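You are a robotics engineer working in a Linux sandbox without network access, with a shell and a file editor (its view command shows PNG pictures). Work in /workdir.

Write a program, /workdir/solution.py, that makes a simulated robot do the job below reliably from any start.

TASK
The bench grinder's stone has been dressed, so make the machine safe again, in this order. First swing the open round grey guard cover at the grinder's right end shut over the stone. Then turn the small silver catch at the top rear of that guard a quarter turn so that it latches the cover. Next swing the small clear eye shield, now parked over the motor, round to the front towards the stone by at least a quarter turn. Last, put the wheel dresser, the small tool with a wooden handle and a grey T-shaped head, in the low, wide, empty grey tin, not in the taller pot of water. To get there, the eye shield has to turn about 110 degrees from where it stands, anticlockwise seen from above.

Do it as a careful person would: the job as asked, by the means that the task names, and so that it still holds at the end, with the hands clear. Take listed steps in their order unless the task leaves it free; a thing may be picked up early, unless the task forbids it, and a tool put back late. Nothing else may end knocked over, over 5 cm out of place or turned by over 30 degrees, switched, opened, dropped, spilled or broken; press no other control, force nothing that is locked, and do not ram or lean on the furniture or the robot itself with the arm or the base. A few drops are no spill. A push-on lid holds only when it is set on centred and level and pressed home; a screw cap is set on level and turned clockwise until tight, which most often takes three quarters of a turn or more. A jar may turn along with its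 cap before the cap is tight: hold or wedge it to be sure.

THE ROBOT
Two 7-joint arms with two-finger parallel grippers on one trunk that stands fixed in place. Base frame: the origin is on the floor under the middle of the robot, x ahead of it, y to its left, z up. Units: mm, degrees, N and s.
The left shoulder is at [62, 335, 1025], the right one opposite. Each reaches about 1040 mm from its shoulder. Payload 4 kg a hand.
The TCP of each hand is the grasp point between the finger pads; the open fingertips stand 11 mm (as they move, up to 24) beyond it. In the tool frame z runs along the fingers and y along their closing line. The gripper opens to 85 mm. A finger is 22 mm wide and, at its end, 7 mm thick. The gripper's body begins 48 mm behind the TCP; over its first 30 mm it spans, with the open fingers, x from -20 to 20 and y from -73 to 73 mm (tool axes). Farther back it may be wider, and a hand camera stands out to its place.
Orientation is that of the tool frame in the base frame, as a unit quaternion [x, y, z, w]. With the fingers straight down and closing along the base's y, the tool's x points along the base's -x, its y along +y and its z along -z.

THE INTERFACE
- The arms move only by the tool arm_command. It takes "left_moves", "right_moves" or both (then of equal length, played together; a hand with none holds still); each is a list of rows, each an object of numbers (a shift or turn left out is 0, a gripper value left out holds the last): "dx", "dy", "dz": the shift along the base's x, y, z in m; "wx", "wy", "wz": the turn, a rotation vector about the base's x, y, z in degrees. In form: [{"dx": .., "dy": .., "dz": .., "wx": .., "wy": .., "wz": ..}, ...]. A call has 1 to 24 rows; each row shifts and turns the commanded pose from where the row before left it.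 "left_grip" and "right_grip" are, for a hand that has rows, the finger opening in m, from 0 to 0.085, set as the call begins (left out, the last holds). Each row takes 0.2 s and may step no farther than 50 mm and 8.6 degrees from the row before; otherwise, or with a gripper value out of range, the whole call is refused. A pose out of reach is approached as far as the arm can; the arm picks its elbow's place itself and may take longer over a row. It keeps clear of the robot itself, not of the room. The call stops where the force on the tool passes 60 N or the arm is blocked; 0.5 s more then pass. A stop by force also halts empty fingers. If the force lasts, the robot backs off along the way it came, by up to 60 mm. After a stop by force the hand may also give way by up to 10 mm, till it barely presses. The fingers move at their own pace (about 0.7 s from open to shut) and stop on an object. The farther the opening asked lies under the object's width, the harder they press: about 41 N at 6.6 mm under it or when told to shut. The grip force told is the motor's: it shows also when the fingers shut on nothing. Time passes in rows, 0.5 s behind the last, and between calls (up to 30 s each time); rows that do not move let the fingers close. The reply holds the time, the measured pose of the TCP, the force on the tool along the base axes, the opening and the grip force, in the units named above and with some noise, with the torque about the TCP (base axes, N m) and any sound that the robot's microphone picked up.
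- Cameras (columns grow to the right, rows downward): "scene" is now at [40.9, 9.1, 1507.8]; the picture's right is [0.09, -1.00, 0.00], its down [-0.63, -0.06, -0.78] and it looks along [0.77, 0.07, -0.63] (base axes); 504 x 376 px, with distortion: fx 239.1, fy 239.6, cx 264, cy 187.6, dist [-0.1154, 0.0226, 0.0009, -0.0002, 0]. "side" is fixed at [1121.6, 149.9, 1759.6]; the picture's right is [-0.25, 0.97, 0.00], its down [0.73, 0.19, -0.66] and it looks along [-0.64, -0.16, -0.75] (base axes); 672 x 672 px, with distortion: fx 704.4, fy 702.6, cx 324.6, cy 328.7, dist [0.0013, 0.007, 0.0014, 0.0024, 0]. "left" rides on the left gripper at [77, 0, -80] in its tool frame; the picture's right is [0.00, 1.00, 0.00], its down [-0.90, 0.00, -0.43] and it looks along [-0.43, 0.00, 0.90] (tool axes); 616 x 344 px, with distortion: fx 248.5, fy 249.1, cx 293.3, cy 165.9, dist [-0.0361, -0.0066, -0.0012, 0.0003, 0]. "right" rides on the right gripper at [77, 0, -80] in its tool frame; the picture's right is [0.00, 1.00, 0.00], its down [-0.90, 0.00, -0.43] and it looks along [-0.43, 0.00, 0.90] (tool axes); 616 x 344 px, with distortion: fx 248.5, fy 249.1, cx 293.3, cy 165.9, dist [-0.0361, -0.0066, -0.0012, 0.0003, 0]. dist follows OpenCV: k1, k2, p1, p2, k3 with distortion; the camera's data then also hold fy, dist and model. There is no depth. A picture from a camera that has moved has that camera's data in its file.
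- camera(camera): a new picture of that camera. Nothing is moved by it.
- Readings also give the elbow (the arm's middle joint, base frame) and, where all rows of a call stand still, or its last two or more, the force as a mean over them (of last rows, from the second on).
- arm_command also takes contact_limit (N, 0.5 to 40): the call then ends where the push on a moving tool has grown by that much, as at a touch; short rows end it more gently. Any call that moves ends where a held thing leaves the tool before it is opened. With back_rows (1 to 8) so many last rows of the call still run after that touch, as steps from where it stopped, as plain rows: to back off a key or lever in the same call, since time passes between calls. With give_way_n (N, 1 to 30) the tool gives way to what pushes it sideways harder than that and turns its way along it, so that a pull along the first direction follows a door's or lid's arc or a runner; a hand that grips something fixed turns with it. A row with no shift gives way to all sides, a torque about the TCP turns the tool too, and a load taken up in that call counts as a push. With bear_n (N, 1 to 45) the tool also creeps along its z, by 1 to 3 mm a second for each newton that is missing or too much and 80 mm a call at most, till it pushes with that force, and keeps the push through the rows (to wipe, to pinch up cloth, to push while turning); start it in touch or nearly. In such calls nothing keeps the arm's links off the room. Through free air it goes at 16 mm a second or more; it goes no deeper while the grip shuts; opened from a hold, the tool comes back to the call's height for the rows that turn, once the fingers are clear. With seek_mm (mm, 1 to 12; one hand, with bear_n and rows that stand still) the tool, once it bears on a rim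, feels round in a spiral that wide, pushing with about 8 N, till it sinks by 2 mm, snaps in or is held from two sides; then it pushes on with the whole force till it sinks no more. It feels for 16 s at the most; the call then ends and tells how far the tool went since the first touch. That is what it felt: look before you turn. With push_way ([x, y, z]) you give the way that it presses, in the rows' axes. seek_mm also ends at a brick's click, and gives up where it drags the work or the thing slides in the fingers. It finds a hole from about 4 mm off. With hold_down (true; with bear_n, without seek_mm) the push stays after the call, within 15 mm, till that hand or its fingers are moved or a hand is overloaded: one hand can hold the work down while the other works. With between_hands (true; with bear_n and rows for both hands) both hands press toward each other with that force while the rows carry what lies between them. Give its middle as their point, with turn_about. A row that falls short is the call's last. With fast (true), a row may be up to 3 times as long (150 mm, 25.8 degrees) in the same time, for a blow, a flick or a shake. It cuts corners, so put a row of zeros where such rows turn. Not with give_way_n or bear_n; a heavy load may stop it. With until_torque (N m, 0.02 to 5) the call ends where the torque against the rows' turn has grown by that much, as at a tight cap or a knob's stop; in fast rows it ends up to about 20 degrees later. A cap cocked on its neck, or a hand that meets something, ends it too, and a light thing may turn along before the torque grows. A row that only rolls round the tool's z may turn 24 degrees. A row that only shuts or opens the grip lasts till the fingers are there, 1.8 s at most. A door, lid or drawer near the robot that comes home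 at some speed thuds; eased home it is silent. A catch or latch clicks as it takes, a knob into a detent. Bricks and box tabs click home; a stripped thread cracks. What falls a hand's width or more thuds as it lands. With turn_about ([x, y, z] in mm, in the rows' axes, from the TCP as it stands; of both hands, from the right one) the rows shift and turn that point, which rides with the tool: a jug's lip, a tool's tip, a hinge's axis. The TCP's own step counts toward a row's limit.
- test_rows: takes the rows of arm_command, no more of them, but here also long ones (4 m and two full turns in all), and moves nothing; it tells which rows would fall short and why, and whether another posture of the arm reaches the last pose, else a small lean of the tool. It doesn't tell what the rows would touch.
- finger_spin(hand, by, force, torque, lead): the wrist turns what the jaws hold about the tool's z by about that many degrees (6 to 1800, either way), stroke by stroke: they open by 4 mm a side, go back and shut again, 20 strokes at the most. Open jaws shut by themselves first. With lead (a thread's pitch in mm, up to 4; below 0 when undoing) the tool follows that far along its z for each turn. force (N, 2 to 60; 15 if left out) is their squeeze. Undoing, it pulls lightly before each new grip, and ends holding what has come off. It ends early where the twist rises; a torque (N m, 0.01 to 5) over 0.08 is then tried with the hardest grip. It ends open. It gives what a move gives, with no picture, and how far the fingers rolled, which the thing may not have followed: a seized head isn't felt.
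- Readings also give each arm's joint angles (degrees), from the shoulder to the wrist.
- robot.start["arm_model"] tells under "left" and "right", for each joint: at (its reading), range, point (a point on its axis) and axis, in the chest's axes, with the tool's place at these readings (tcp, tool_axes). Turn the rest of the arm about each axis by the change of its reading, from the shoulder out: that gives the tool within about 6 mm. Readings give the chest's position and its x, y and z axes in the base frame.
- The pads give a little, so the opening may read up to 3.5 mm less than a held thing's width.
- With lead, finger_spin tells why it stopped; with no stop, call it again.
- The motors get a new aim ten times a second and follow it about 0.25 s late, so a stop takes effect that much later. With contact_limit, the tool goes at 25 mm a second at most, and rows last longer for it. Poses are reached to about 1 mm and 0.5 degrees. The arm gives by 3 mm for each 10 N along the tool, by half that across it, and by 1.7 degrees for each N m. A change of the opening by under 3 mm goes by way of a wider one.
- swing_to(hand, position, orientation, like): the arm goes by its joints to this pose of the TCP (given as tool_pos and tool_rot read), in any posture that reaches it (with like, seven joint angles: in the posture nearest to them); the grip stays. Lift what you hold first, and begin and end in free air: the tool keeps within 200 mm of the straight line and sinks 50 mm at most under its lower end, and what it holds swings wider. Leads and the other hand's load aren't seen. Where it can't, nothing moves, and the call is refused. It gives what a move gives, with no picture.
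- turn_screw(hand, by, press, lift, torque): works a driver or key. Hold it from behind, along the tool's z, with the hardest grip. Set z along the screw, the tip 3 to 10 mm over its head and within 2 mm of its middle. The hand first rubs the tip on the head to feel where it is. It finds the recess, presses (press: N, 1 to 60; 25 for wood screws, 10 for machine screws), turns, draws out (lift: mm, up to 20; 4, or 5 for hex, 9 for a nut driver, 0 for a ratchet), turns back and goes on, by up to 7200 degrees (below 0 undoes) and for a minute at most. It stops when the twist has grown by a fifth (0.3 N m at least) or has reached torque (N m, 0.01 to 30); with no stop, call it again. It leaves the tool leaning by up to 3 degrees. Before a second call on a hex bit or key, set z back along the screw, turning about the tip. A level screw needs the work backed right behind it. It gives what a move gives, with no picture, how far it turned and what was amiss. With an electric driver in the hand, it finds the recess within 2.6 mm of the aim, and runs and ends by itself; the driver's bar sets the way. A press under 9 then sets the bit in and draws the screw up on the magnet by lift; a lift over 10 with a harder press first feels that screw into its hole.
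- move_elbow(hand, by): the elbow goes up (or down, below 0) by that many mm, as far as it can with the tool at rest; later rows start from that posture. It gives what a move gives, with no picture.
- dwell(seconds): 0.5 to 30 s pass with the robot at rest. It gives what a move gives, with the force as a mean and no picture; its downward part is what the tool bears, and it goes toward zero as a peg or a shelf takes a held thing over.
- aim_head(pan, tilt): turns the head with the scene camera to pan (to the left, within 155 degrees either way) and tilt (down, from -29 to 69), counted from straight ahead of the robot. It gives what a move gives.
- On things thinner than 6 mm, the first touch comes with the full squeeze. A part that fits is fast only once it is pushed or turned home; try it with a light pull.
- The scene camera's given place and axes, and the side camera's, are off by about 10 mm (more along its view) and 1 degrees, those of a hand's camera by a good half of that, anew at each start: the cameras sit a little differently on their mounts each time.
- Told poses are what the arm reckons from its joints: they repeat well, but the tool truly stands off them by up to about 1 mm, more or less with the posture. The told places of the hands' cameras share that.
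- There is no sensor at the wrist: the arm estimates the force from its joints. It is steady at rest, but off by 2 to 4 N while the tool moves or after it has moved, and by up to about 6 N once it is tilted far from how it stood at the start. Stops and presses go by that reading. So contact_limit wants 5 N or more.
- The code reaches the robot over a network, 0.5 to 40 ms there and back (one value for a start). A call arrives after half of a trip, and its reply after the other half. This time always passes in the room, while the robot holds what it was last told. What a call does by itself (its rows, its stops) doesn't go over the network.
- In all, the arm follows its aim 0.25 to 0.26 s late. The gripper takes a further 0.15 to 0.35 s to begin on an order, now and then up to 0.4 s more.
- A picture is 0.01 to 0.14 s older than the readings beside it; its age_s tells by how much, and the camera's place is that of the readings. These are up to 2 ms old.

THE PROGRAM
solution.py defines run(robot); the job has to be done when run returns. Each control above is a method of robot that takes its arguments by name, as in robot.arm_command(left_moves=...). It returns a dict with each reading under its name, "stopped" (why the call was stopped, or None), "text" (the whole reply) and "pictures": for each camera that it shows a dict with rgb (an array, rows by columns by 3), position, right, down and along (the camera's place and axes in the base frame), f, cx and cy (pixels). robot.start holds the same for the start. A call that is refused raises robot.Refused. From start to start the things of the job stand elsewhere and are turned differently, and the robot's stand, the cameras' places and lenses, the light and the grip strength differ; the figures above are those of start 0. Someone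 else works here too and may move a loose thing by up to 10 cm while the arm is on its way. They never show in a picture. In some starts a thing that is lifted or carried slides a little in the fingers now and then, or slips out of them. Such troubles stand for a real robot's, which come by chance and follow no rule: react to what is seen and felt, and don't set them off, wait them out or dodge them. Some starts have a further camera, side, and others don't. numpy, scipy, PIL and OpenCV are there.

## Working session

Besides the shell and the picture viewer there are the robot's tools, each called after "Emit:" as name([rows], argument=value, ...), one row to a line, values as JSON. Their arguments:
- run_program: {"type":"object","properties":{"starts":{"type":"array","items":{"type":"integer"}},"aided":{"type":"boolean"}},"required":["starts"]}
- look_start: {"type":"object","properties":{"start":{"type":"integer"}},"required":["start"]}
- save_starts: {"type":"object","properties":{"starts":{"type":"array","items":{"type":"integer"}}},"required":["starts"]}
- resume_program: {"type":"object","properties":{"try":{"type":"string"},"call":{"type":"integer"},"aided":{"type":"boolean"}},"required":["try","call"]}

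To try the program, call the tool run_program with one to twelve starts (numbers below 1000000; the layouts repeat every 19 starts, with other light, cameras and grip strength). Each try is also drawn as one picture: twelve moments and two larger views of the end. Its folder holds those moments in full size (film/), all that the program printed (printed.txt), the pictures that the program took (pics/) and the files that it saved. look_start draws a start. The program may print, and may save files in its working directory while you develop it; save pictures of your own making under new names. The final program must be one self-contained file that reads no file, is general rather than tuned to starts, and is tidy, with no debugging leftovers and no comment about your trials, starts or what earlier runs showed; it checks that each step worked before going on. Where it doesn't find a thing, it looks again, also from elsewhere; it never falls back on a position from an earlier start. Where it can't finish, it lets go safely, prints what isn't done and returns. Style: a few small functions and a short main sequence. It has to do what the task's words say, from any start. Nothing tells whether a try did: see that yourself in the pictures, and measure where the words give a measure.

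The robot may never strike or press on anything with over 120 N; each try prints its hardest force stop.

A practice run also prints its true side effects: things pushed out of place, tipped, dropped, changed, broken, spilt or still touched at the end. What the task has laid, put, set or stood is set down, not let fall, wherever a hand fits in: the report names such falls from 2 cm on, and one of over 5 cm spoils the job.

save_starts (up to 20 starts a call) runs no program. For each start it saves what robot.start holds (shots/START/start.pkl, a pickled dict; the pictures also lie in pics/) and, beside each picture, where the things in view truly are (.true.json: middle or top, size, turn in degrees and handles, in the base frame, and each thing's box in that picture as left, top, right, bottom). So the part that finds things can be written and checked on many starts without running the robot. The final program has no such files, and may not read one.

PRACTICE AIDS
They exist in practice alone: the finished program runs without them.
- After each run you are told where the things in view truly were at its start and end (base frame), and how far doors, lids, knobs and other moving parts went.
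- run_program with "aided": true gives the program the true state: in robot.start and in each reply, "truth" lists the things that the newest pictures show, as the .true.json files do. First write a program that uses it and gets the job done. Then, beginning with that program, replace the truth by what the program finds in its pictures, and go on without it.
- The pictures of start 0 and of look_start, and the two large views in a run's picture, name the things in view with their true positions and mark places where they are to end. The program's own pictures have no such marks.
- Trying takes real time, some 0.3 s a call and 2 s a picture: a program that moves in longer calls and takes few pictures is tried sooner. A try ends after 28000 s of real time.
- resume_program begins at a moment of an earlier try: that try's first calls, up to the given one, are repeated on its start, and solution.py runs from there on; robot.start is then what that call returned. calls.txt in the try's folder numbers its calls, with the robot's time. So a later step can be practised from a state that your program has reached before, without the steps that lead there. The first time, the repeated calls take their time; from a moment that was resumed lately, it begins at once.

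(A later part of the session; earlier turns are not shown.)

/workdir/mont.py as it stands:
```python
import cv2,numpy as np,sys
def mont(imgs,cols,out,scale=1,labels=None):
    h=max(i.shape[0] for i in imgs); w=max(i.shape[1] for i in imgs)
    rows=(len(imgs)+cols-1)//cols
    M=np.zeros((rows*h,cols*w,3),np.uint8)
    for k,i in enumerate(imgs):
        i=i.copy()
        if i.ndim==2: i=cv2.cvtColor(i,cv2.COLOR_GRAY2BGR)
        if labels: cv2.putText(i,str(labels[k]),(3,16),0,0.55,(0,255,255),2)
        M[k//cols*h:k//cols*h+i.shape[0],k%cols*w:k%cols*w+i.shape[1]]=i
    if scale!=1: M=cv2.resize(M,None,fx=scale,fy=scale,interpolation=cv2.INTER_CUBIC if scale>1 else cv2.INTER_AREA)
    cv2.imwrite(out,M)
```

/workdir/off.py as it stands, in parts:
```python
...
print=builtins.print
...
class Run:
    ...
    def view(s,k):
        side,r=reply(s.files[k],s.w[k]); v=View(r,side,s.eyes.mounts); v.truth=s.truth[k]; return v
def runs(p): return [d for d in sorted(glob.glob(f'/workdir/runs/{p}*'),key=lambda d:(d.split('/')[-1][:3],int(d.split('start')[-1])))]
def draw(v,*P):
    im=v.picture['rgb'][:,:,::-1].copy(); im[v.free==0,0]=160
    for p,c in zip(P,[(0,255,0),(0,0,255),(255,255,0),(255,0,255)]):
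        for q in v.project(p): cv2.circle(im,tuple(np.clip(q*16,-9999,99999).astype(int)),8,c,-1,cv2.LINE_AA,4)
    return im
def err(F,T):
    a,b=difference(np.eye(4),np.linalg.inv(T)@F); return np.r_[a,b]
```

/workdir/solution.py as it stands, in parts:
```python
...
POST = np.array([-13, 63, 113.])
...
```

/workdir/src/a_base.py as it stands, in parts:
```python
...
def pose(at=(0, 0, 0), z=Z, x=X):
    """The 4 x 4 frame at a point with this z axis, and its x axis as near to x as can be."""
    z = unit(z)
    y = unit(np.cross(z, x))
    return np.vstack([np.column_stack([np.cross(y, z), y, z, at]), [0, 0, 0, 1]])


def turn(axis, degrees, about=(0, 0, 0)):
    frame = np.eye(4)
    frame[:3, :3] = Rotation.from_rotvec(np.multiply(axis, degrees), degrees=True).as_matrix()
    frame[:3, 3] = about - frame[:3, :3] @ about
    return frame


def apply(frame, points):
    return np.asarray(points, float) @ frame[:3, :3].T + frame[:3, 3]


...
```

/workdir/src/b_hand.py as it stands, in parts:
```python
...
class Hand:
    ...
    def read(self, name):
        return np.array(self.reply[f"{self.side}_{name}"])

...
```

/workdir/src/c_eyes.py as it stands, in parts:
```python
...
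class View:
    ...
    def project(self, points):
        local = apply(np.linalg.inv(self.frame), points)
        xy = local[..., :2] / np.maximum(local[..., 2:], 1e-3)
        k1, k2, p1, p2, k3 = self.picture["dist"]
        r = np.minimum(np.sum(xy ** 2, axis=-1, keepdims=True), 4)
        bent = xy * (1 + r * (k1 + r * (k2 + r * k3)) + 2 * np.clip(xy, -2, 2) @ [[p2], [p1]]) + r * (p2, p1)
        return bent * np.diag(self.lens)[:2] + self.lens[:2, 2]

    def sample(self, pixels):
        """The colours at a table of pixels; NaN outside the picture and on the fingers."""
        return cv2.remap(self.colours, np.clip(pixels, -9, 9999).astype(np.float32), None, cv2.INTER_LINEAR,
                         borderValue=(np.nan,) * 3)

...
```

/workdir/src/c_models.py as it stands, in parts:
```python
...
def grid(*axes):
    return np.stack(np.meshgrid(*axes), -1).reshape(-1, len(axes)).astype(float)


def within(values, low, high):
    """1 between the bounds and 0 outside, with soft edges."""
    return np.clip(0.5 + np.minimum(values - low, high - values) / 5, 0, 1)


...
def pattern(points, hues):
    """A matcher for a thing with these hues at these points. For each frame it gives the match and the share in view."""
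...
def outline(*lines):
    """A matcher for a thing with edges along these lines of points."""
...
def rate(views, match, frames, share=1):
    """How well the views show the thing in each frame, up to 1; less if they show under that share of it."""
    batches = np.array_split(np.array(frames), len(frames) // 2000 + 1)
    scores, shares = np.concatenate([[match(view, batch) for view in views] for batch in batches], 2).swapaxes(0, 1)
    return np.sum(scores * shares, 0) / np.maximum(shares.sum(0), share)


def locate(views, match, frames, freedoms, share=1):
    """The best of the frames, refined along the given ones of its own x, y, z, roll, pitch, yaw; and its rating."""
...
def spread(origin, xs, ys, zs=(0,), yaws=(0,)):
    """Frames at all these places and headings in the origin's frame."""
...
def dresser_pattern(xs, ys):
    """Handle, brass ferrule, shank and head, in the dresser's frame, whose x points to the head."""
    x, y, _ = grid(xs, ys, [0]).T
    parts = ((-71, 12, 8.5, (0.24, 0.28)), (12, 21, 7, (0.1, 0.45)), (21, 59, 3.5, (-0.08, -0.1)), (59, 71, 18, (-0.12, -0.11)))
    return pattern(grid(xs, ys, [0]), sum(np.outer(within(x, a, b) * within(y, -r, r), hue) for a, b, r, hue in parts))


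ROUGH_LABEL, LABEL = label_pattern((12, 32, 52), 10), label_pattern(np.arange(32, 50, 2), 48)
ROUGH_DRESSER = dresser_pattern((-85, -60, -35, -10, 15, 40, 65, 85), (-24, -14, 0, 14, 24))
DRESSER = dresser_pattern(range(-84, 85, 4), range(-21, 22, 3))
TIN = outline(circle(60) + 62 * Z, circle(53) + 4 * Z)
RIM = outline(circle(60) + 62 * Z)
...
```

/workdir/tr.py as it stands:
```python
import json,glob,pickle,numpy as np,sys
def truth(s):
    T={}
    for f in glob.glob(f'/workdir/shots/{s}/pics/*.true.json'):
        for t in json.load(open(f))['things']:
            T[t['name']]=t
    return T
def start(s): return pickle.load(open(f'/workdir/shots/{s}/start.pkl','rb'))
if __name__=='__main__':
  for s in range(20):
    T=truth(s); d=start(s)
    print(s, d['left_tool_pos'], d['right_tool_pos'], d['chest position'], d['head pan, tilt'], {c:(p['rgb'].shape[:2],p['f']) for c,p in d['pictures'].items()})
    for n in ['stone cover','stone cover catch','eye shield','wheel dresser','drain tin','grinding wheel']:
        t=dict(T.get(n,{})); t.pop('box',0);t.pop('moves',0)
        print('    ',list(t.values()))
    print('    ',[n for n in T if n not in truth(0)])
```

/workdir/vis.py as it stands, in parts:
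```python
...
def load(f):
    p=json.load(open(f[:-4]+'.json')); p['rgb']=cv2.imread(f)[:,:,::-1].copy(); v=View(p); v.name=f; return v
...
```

View /workdir/v/a.png

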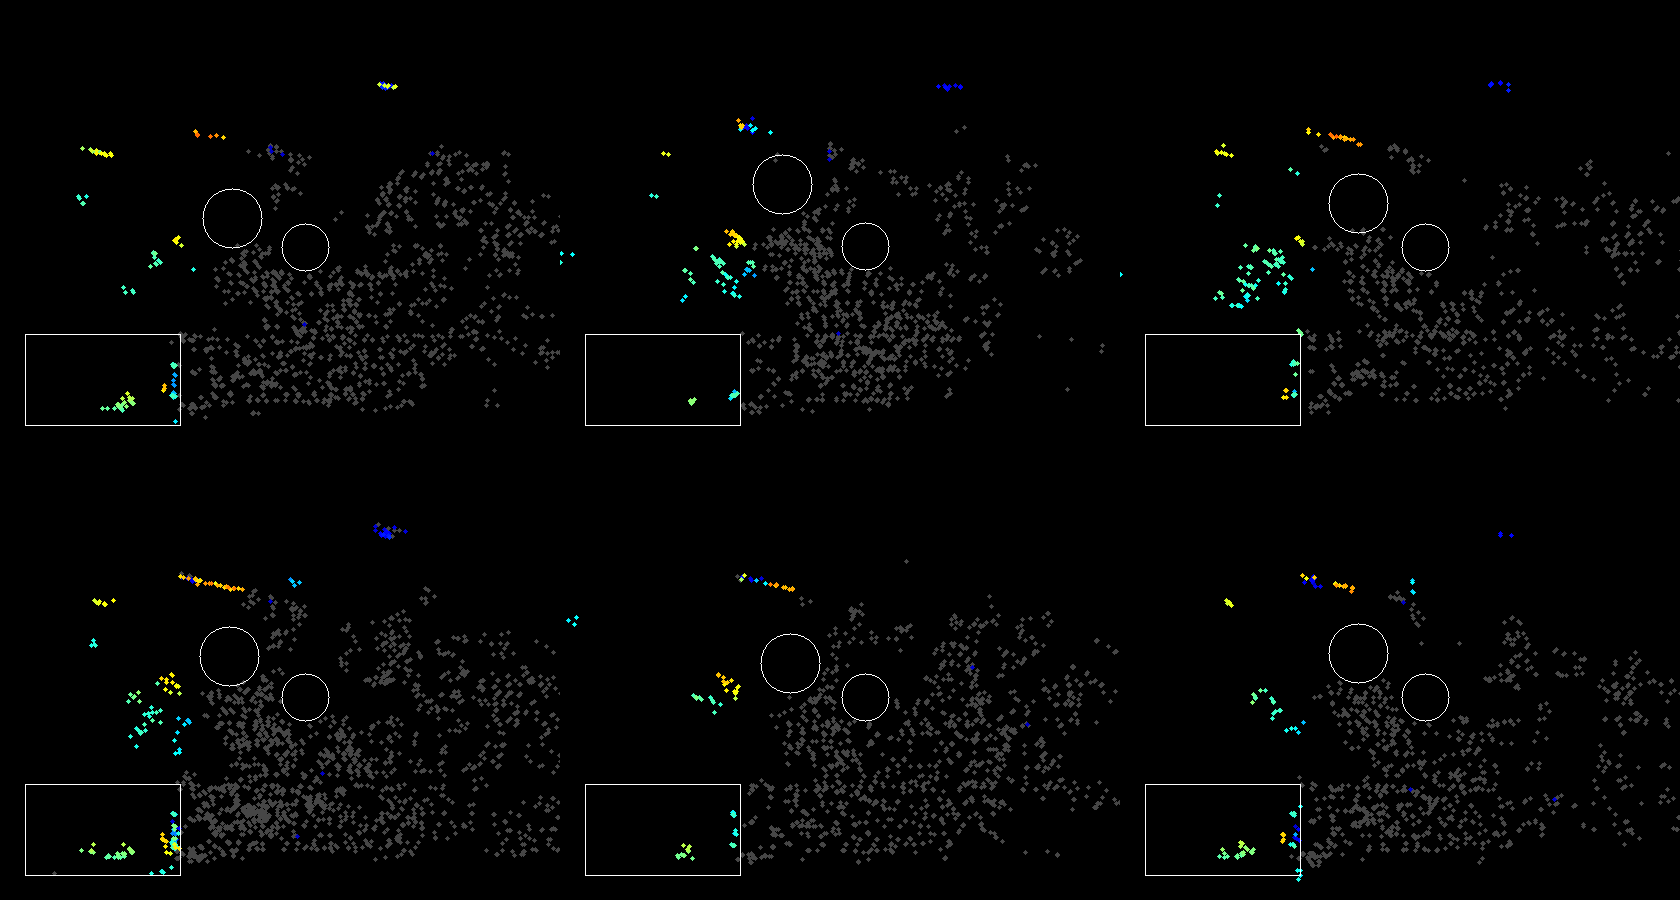

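```bash
cd /workdir && cat >> off.py <<'E'
import pickle
def TD(t): return pose(t['centre'])@turn(Z,t['yaw'])@turn(Y,t['tilt'])
def cal(r):
    E=pickle.load(open('/workdir/cal.pkl','rb')); r.eyes.mounts.update(zip(SIDES,map(nudge,E[r.d].reshape(2,6)*MOUNT_ERROR))); return r
E
cat > t7.py <<'E'
from off import *
np.set_printoptions(precision=0,linewidth=250)
xs=np.arange(-84,85,6);ys=np.arange(-24,25,6)
for ks in ((6,7),(10,),(11,),(13,)):
  A=[]
  for d in runs('006'):
    r=cal(Run(d))
    if r.n in(12,13):continue
    for k in ks:
        v=r.view(k); D=TD(v.truth['wheel dresser'])
        c=v.sample(v.project(apply(D,grid(xs,ys,[0]))).reshape(len(ys),len(xs),2)); A.append(c-np.nanmedian(c[[0,-1]],(0,1)))
  M=np.nan_to_num(np.nanmean(A,0))*100; print(ks); print(xs)
  for ch in range(3): print(M[4,:,ch].round().astype(int),M[:,7,ch].round().astype(int),M[:,25,ch].round().astype(int))
E
python t7.py 2>/dev/null
```

```text
(6, 7)
[-84 -78 -72 -66 -60 -54 -48 -42 -36 -30 -24 -18 -12  -6   0   6  12  18  24  30  36  42  48  54  60  66  72  78  84]
[  6  -8 -24  -5 -13 -14  -9  -2   5   7   6   3   1  -5 -12 -12   2  19   9   0   1   1   0  -1   9  24   6  -1   5] [  4  -5 -23 -37  -2   5  -7  -4   3] [ 0  6 29 25 24 30 28 16 -1]
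[  0   1  11  14  12  11  12  14  16  16  16  16  14  12  11   9   7   3   0  -2  -3  -3  -3  -4  -8 -10  -6   0   0] [ 0  0  1 13 14 13  3  0  0] [ -1  -6 -10 -10 -10 -10 -10  -6   0]
[ 0  0  9 13 11  8 11 15 18 19 19 17 14 11  7  8 17 24  9 -5 -7 -7 -7 -7 -7 -7 -5 -1  0] [ 0 -1 -1 13 15 13  2  0  0] [ 0 -3 -7 -8 -7 -7 -7 -5  0]
(10,)
[-84 -78 -72 -66 -60 -54 -48 -42 -36 -30 -24 -18 -12  -6   0   6  12  18  24  30  36  42  48  54  60  66  72  78  84]
[  6 -11 -18  -6 -22 -19 -12  -4   6  10   8   5   1  -4 -11 -11 -12  31  14  -3   0   0   1   3 -11  23  19  -3   5] [  1  -9 -32 -37  -4 -11 -20 -11   2] [ -4  14  24  20  23  31  27   5 -10]
[  0   0   3  15  10  11  13  15  16  16  16  16  14  13  10   9  10   3   2  -3  -3  -4  -3  -3  -6 -10  -8   0   0] [ 0  0  1 15 15 16  0  0  0] [  0  -8 -10 -10 -10 -10 -10  -4   0]
[-1  1  1 15  7  9 11 16 19 21 21 17 15 11  7  7  7 31 21 -7 -7 -7 -8 -8 -7 -7 -6  0  0] [ 0 -1 -3 15 16 18 -1  0  0] [ 0 -5 -7 -8 -7 -7 -7 -4  0]
(11,)
[-84 -78 -72 -66 -60 -54 -48 -42 -36 -30 -24 -18 -12  -6   0   6  12  18  24  30  36  42  48  54  60  66  72  78  84]
[ 16   6 -15   2 -15 -13  -9  -7  -5  -6  -9 -15 -24 -36 -41 -33 -28  -2  12  -8  -6  -4  -4  -7 -18  17  17   2  15] [  0 -11 -31 -39  -7 -14 -29 -18  -3] [-3 10 23 17 17 22 25  8  2]
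[  0   0   4  15  10  11  13  15  17  17  17  17  15  13  10   9   9   8   5  -2  -3  -3  -3  -3  -5 -10  -9  -1   0] [ 0  0  2 15 15 15  1  1  0] [  0  -7 -10 -10 -10 -10 -10  -5   0]
[ 1  1  2 15  9  9 11 15 19 21 20 16 14  9  3  3  5 23 27 -4 -7 -7 -7 -7 -7 -6 -6 -1  1] [ 0  0 -1 13 15 13 -2 -1  1] [ 0 -4 -6 -7 -6 -6 -7 -4  0]
(13,)
[-84 -78 -72 -66 -60 -54 -48 -42 -36 -30 -24 -18 -12  -6   0   6  12  18  24  30  36  42  48  54  60  66  72  78  84]
[ 12  11   5  -3 -13  -8  -4   3   5   2 -14 -28 -42 -56 -61 -57 -52 -41 -20 -20 -21 -19 -20 -23 -30 -29 -32 -24 -17] [ -9  13  -1 -21   3 -17  -1   1   1] [  0   0 -54   8 -29 -37 -49 -31   0]
[-1  0  5 10  7  8 13 15 16 11 12 12 10  9  6  5  6  7  7  5  3  0  1  0  1  1 -1 -3 -4] [ 1  0  4 16 15 17  0  0  0] [ 0  0  0 -6  1  3  5  3  0]
[ 0  0  6 10  5  6 12 16 18 12 10  8  3 -3 -6 -4 -5  5 19 13  3 -6 -6 -5 -4  0 -3 -5 -6] [ 0 -1  5 16 16 18  0 -1  0] [  0   0  -3 -11   0  -2  -1  -3   0]
```

```bash
cd /workdir && python - <<'E'
s=open('src/c_models.py').read()
s=s.replace("((-71, 12, 8.5, (0.24, 0.28)), (12, 21, 7, (0.1, 0.45)), (21, 59, 3.5, (-0.08, -0.1)), (59, 71, 18, (-0.12, -0.11)))","(-71, 14, 9, (0.14, 0.15)), (14, 23, 7, (0.04, 0.3)), (23, 59, 4, (-0.04, -0.08)), (59, 71, 18, (-0.11, -0.08))")
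s=s.replace("range(-84, 85, 4), range(-21, 22, 3)","np.r_[-84:12:5, 12:50:3, 50:80:1.5], range(-21, 22, 3)")
s=s.replace("(-85, -60, -35, -10, 15, 40, 65, 85), (-24, -14, 0, 14, 24)","(-85, -60, -35, -10, 17, 40, 63, 67), (-25, -14, 0, 14, 25)")
open('src/c_models.py','w').write(s)
E
cat > t5.py <<'E'
from off import *
np.set_printoptions(precision=1)
for d in runs('006'):
    r=cal(Run(d))
    B=r.G@pose(-115*Z)
    def go(tag,ks,rough,fine,F,true,free,dist=30):
        t=time.time(); v=[r.view(k) for k in ks]; sc=rate(v,rough,F); far=np.linalg.norm(F[:,:3,3]-true[:3,3],axis=1)>dist
        g,s=locate(v,fine,F[[sc.argmax()]],free); g2,s2=locate(v,fine,F[far][[sc[far].argmax()]],free)
        g3,s3=locate(v,fine,[g@pose(-50*X)@turn(Z,180)],free)
        print(r.n,tag,ks,'%.2f other %.2f -> %.2f other %.2f flip %.2f'%(sc[~far].max(initial=0),sc[far].max(),s,s2,s3),err(g,true)[[0,1,2,5]],err(g2,true)[[0,1,5]],'%.1fs'%(time.time()-t))
    F=spread(B,range(-100,400,8),range(-720,-60,8),[9],range(0,360,12))
    for ks in ((6,7),(10,),(11,)):
        if ks[0]<len(r.files): go('dresser',ks,ROUGH_DRESSER,DRESSER,F,TD(r.truth[ks[0]]['wheel dresser']),(0,1,5),110)
    if r.n==13: continue
    for k in range(len(r.files)-7,len(r.files)-1):
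        v=r.view(k); D=TD(v.truth['wheel dresser']); g,s=locate([v],DRESSER,[D],(0,1,2,4),.5)
        print('    ',k,'%.2f'%s,err(g,D)[[0,1,2,4]],end=' ')
        if k>len(r.files)-6:
            T=pose(np.r_[v.truth['drain tin']['centre'][:2],860]); F=spread(T,range(-120,121,3),range(-120,121,3)); far=np.linalg.norm(F[:,:3,3]-T[:3,3],axis=1)>15
            for M in (RIM,TIN):
                g,s=locate([v],M,F[~far],(0,1),.25); print('| tin %.2f share %.2f other %.2f'%(s,M(v,g[None])[1][0],rate([v],M,F[far],.25).max()),err(g,T)[:2],end='')
        print()
E
python t5.py
```

```text
6 dresser (6, 7) 0.91 other 0.64 -> 0.95 other 0.58 flip 0.80 [-0.3  0.9  0.  -0. ] [-203.6 -180.7  174. ] 2.1s
6 dresser (10,) 0.85 other 0.51 -> 0.93 other 0.47 flip 0.68 [ 1.4 -1.8  0.  -0. ] [ 123.8   20.8 -160. ] 1.1s
6 dresser (11,) 0.86 other 0.49 -> 0.89 other 0.55 flip 0.64 [ 4.1 -3.   0.  -0. ] [ -31.6  145.4 -168. ] 1.1s
     12 0.81 [ 1.9 -3.   6.1  3.8] 
     13 0.84 [-0.6 -2.   8.2 -8. ] 
     14 0.77 [-1.1  1.   7.1  2.3] | tin 0.25 share 0.15 other 0.32 [11.   2.5]| tin 0.11 share 0.27 other 0.28 [  3.  -12.5]
     15 0.77 [-1.1  0.   6.3  2. ] | tin 0.54 share 0.23 other 0.28 [-0.8 -1. ]| tin 0.28 share 0.21 other 0.21 [ 1.  -0.5]
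     16 0.72 [ 2.8 -0.   4.6  7. ] | tin 0.56 share 0.49 other 0.29 [1.5 0.5]| tin 0.51 share 0.39 other 0.21 [ 2.  -0.2]
     17 0.82 [-1.1 -0.3  5.7  1. ] | tin 0.57 share 0.83 other 0.32 [2.  0.2]| tin 0.63 share 0.91 other 0.22 [1.5 0.5]
7 dresser (6, 7) 0.90 other 0.54 -> 0.90 other 0.52 flip 0.74 [ 0.9 -1.2  0.   0.2] [ 34.  179.5 106.5] 2.1s
7 dresser (10,) 0.80 other 0.56 -> 0.85 other 0.54 flip 0.37 [ 2.6 -0.5  0.  -0.8] [ 63.3 370.1 -76.2] 1.1s
7 dresser (11,) 0.76 other 0.37 -> 0.83 other 0.22 flip 0.49 [ 5.6  0.2  0.  -0.5] [104.4 217.3  37. ] 1.1s
     12 0.75 [0.5 1.  7.5 3.8] 
     13 0.61 [ -5.6  -2.8 -14.   -5. ] 
     14 0.76 [12.7 -0.  -1.5  1.5] | tin 0.31 share 0.38 other 0.30 [-0.2 -1. ]| tin 0.20 share 0.38 other 0.24 [0.8 2. ]
     15 0.78 [ 5.7 -0.5  3.7  2. ] | tin 0.46 share 0.36 other 0.38 [-0.5  3. ]| tin 0.23 share 0.37 other 0.26 [-0.5  3. ]
     16 0.76 [-1.3  0.5  8.1  3. ] | tin 0.51 share 0.40 other 0.48 [ 0.  -0.2]| tin 0.44 share 0.38 other 0.17 [0. 0.]
     17 0.77 [ -3.4  -0.7   2.4 -39. ] | tin 0.51 share 0.89 other 0.33 [-1.5  1.5]| tin 0.48 share 0.95 other 0.31 [-1.   1.8]
11 dresser (6, 7) 0.87 other 0.66 -> 0.94 other 0.53 flip 0.77 [ 0.9 -0.2  0.  -0. ] [-187.6 -226.  -124.8] 2.1s
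11 dresser (10,) 0.84 other 0.45 -> 0.94 other 0.51 flip 0.77 [ 1.7  1.1  0.  -0.3] [ 94.4 -30.7  36.8] 1.1s
11 dresser (11,) 0.74 other 0.34 -> 0.88 other 0.29 flip 0.70 [ 1.9  0.9  0.  -0.3] [-88.1 204.3 172. ] 1.1s
     12 0.68 [ 7.   1.  -2.  12.5] 
     13 0.75 [-0.3  1.   7.4 -7.8] 
     14 0.80 [ 3.2  3.8  5.8 13.3] | tin 0.12 share 0.15 other 0.40 [-1.  -2.5]| tin 0.18 share 0.26 other 0.41 [-12.2  -9.2]
     15 0.80 [ 7.4 -0.  -3.6 12. ] | tin 0.61 share 0.28 other 0.31 [-0.5 -0.2]| tin 0.31 share 0.19 other 0.30 [-1.5  0. ]
     16 0.79 [ 2.8  2.   5.5 15.3] | tin 0.53 share 0.51 other 0.26 [ 0.8 -0.2]| tin 0.44 share 0.36 other 0.16 [-0.8 -0.8]
     17 0.82 [-1.2  1.   5.3  3.5] | tin 0.60 share 0.55 other 0.52 [ 1.  -0.2]| tin 0.55 share 0.71 other 0.34 [ 0.2 -0.8]
12 dresser (6, 7) 0.87 other 0.70 -> 0.94 other 0.55 flip 0.73 [-2.4  1.6  0.  -0.8] [329.6  57.    4. ] 2.1s
12 dresser (10,) 0.84 other 0.53 -> 0.93 other 0.50 flip 0.78 [-0.6  1.9  0.  -0.5] [-11.9  99.6 154.2] 1.1s
12 dresser (11,) 0.78 other 0.48 -> 0.75 other 0.48 flip 0.52 [13.9 22.1  0.  -2.3] [ 43.3 171.5 171. ] 1.1s
     15 0.81 [0.4 2.  7.3 7.3] 
     16 0.85 [1.7 1.8 3.7 1.5] 
     17 0.68 [-2.5  1.  10.3  8.5] | tin 0.00 share 0.06 other 0.38 [-2.5  8.8]| tin 0.11 share 0.13 other 0.21 [-18.2  14.5]
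     18 0.80 [2.6 0.  1.6 1.3] | tin 0.41 share 0.28 other 0.39 [2.2 1.8]| tin 0.27 share 0.23 other 0.30 [2.8 1.8]
     19 0.77 [2.7 2.  2.6 3.5] | tin 0.64 share 0.49 other 0.36 [1.5 0.5]| tin 0.59 share 0.37 other 0.22 [1.5 0.5]
     20 0.77 [-3.8  1.   7.5  0.3] | tin 0.61 share 0.79 other 0.34 [1.  0.8]| tin 0.66 share 0.89 other 0.29 [1.2 0.8]
13 dresser (6, 7) 0.95 other 0.55 -> 0.94 other 0.56 flip 0.63 [-2.2 -0.4  0.   1.2] [ 321.1 -152.8 -145. ] 2.2s
14 dresser (6, 7) 0.89 other 0.67 -> 0.92 other 0.57 flip 0.70 [-1.4 -0.4  0.  -0.3] [ 280.5  -42.  -109.7] 2.1s
14 dresser (10,) 0.89 other 0.53 -> 0.94 other 0.58 flip 0.73 [ 0.9  0.   0.  -0. ] [-168.1   80.3   85. ] 1.1s
14 dresser (11,) 0.79 other 0.45 -> 0.92 other 0.49 flip 0.69 [ 0.6  0.3  0.  -0. ] [  12.6 -140.8  -39.5] 1.1s
     12 0.83 [ 2.9  0.5  2.6 10.2] 
     13 0.85 [ 3.6 -0.2  2.3  9.3] 
     14 0.73 [ 7.8 -0.  -5.3  7. ] | tin 0.07 share 0.04 other 0.42 [-3.8  6. ]| tin 0.07 share 0.09 other 0.40 [-12.8  -3. ]
     15 0.77 [ 3.6  1.5  1.5 10.5] | tin 0.05 share 0.23 other 0.35 [  1.5 -15.8]| tin -0.00 share 0.05 other 0.25 [-6.  0.]
     16 0.75 [ 2.6 -0.5  0.1  5.7] | tin 0.63 share 0.51 other 0.31 [ 0.2 -0.2]| tin 0.52 share 0.29 other 0.23 [ 0.2 -0.2]
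     17 0.80 [-2.4 -0.8  6.2 -1.7] | tin 0.66 share 0.70 other 0.32 [1. 1.]| tin 0.72 share 0.74 other 0.24 [0.8 1. ]
```

```bash
cd /workdir && python - <<'E'
s=open('src/c_models.py').read()
old=s[s.index("    return pattern(grid(xs, ys, [0]), sum("):s.index("ROUGH_LABEL, LABEL")]
s=s.replace(old,"""    z = sum(within(x, a, b) * np.sqrt(np.maximum(r * r - y * y, 0)) for a, b, r, _ in parts)
    return pattern(np.c_[x, y, z], sum(np.outer(within(x, a, b) * within(y, -r, r), hue) for a, b, r, hue in parts))


""")
s+="""SHIELD_CORNERS = (-33.6, 83, 121), (-33.6, 114, 121), (8, 125, 105), (23.6, 114.7, 101), (6.8, 55, 106)
SHIELD = outline(*(np.linspace(a, b, 12) for a, b in zip(SHIELD_CORNERS, SHIELD_CORNERS[1:])))
"""
open('src/c_models.py','w').write(s)
E
cat > t8.py <<'E'
from off import *
np.set_printoptions(precision=1)
ims=[]
for d in runs('006'):
    r=cal(Run(d)); v=r.view(5); A=np.arange(0,130); a0=v.truth['eye shield']['now']
    G,_=locate([r.view(k) for k in (2,3,4)],LABEL,[r.G],(0,1,2,5))
    sc=rate([v],SHIELD,[G@turn(Z,a,POST) for a in A]); print(r.n,a0,sc.argmax(),'%.2f other %.2f'%(sc.max(),sc[abs(A-a0)>8].max()))
    im=draw(v,apply(G@turn(Z,a0,POST),np.concatenate([np.linspace(a, b, 6) for a, b in zip(SHIELD_CORNERS, SHIELD_CORNERS[1:])]))); ims.append(im[40:190,240:390])
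    if r.n!=13:
        print('    ',end='')
        for k in range(len(r.files)-9,len(r.files)-1):
            v=r.view(k); D=TD(v.truth['wheel dresser']); g,s=locate([v],DRESSER,[D],(0,1),.5); print('%.2f'%s,err(g,D)[:2],end=' ')
        print()
mont(ims,6,'v/a.png',2)
print([min(tr.start(s)[f'{c}_tool_pos'][2] for c in SIDES) for s in range(20)])
E
python t8.py
```

```text
6 111.2 110 0.76 other 0.21
    0.87 [-0.7 -2. ] 0.80 [ 1.7 -3. ] 0.76 [ 2. -3.] 0.74 [ 3.8 -1.5] 0.77 [ 0.5 -1.2] 0.75 [-0.5 -2. ] 0.68 [-0.7 -1.8] 0.79 [-1.2 -1. ] 
7 110.3 110 0.55 other 0.16
    0.79 [-0.5 -0.5] 0.73 [0.8 0.5] 0.65 [2. 1.] -0.07 [ 2. 10.] 0.68 [ 2.5 -0.5] 0.71 [ 1.2 -1. ] 0.64 [ 2.2 -0.5] 0.74 [ 0.2 -1. ] 
11 111.0 110 0.53 other 0.18
    0.90 [-0.2  1. ] 0.80 [-0.3  1. ] 0.60 [0.3 1.5] 0.63 [8.3 1. ] 0.67 [0.2 0.5] 0.69 [-0.3  0.5] 0.68 [-0.8  1.2] 0.82 [-1.7  0.5] 
12 111.0 112 0.81 other 0.20
    0.88 [-2.5  1.8] 0.82 [-0.5  2.2] 0.67 [-1.   2.5] 0.74 [-0.7  1.2] 0.50 [-3.2  0.8] 0.67 [-0.5  0.2] 0.70 [-1.   1.5] 0.72 [-2.3  1. ] 
13 111.6 111 0.61 other 0.18
14 111.4 113 0.68 other 0.18
    0.91 [-1. -0.] 0.85 [-1.5  0.2] 0.72 [-0.8  0.8] 0.75 [-0.8  0.8] 0.66 [-0.7 -0. ] 0.68 [-0.5 -0.2] 0.69 [-1.  -0.5] 0.81 [-1.3 -1. ] 
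[1209.5, 1209.0, 1209.6, 1209.4, 1209.2, 1209.6, 1209.5, 1209.2, 1209.2, 1209.2, 1209.5, 1209.5, 1209.3, 1209.2, 1209.4, 1209.4, 1209.7, 1209.2, 1209.4, 1209.4]
```

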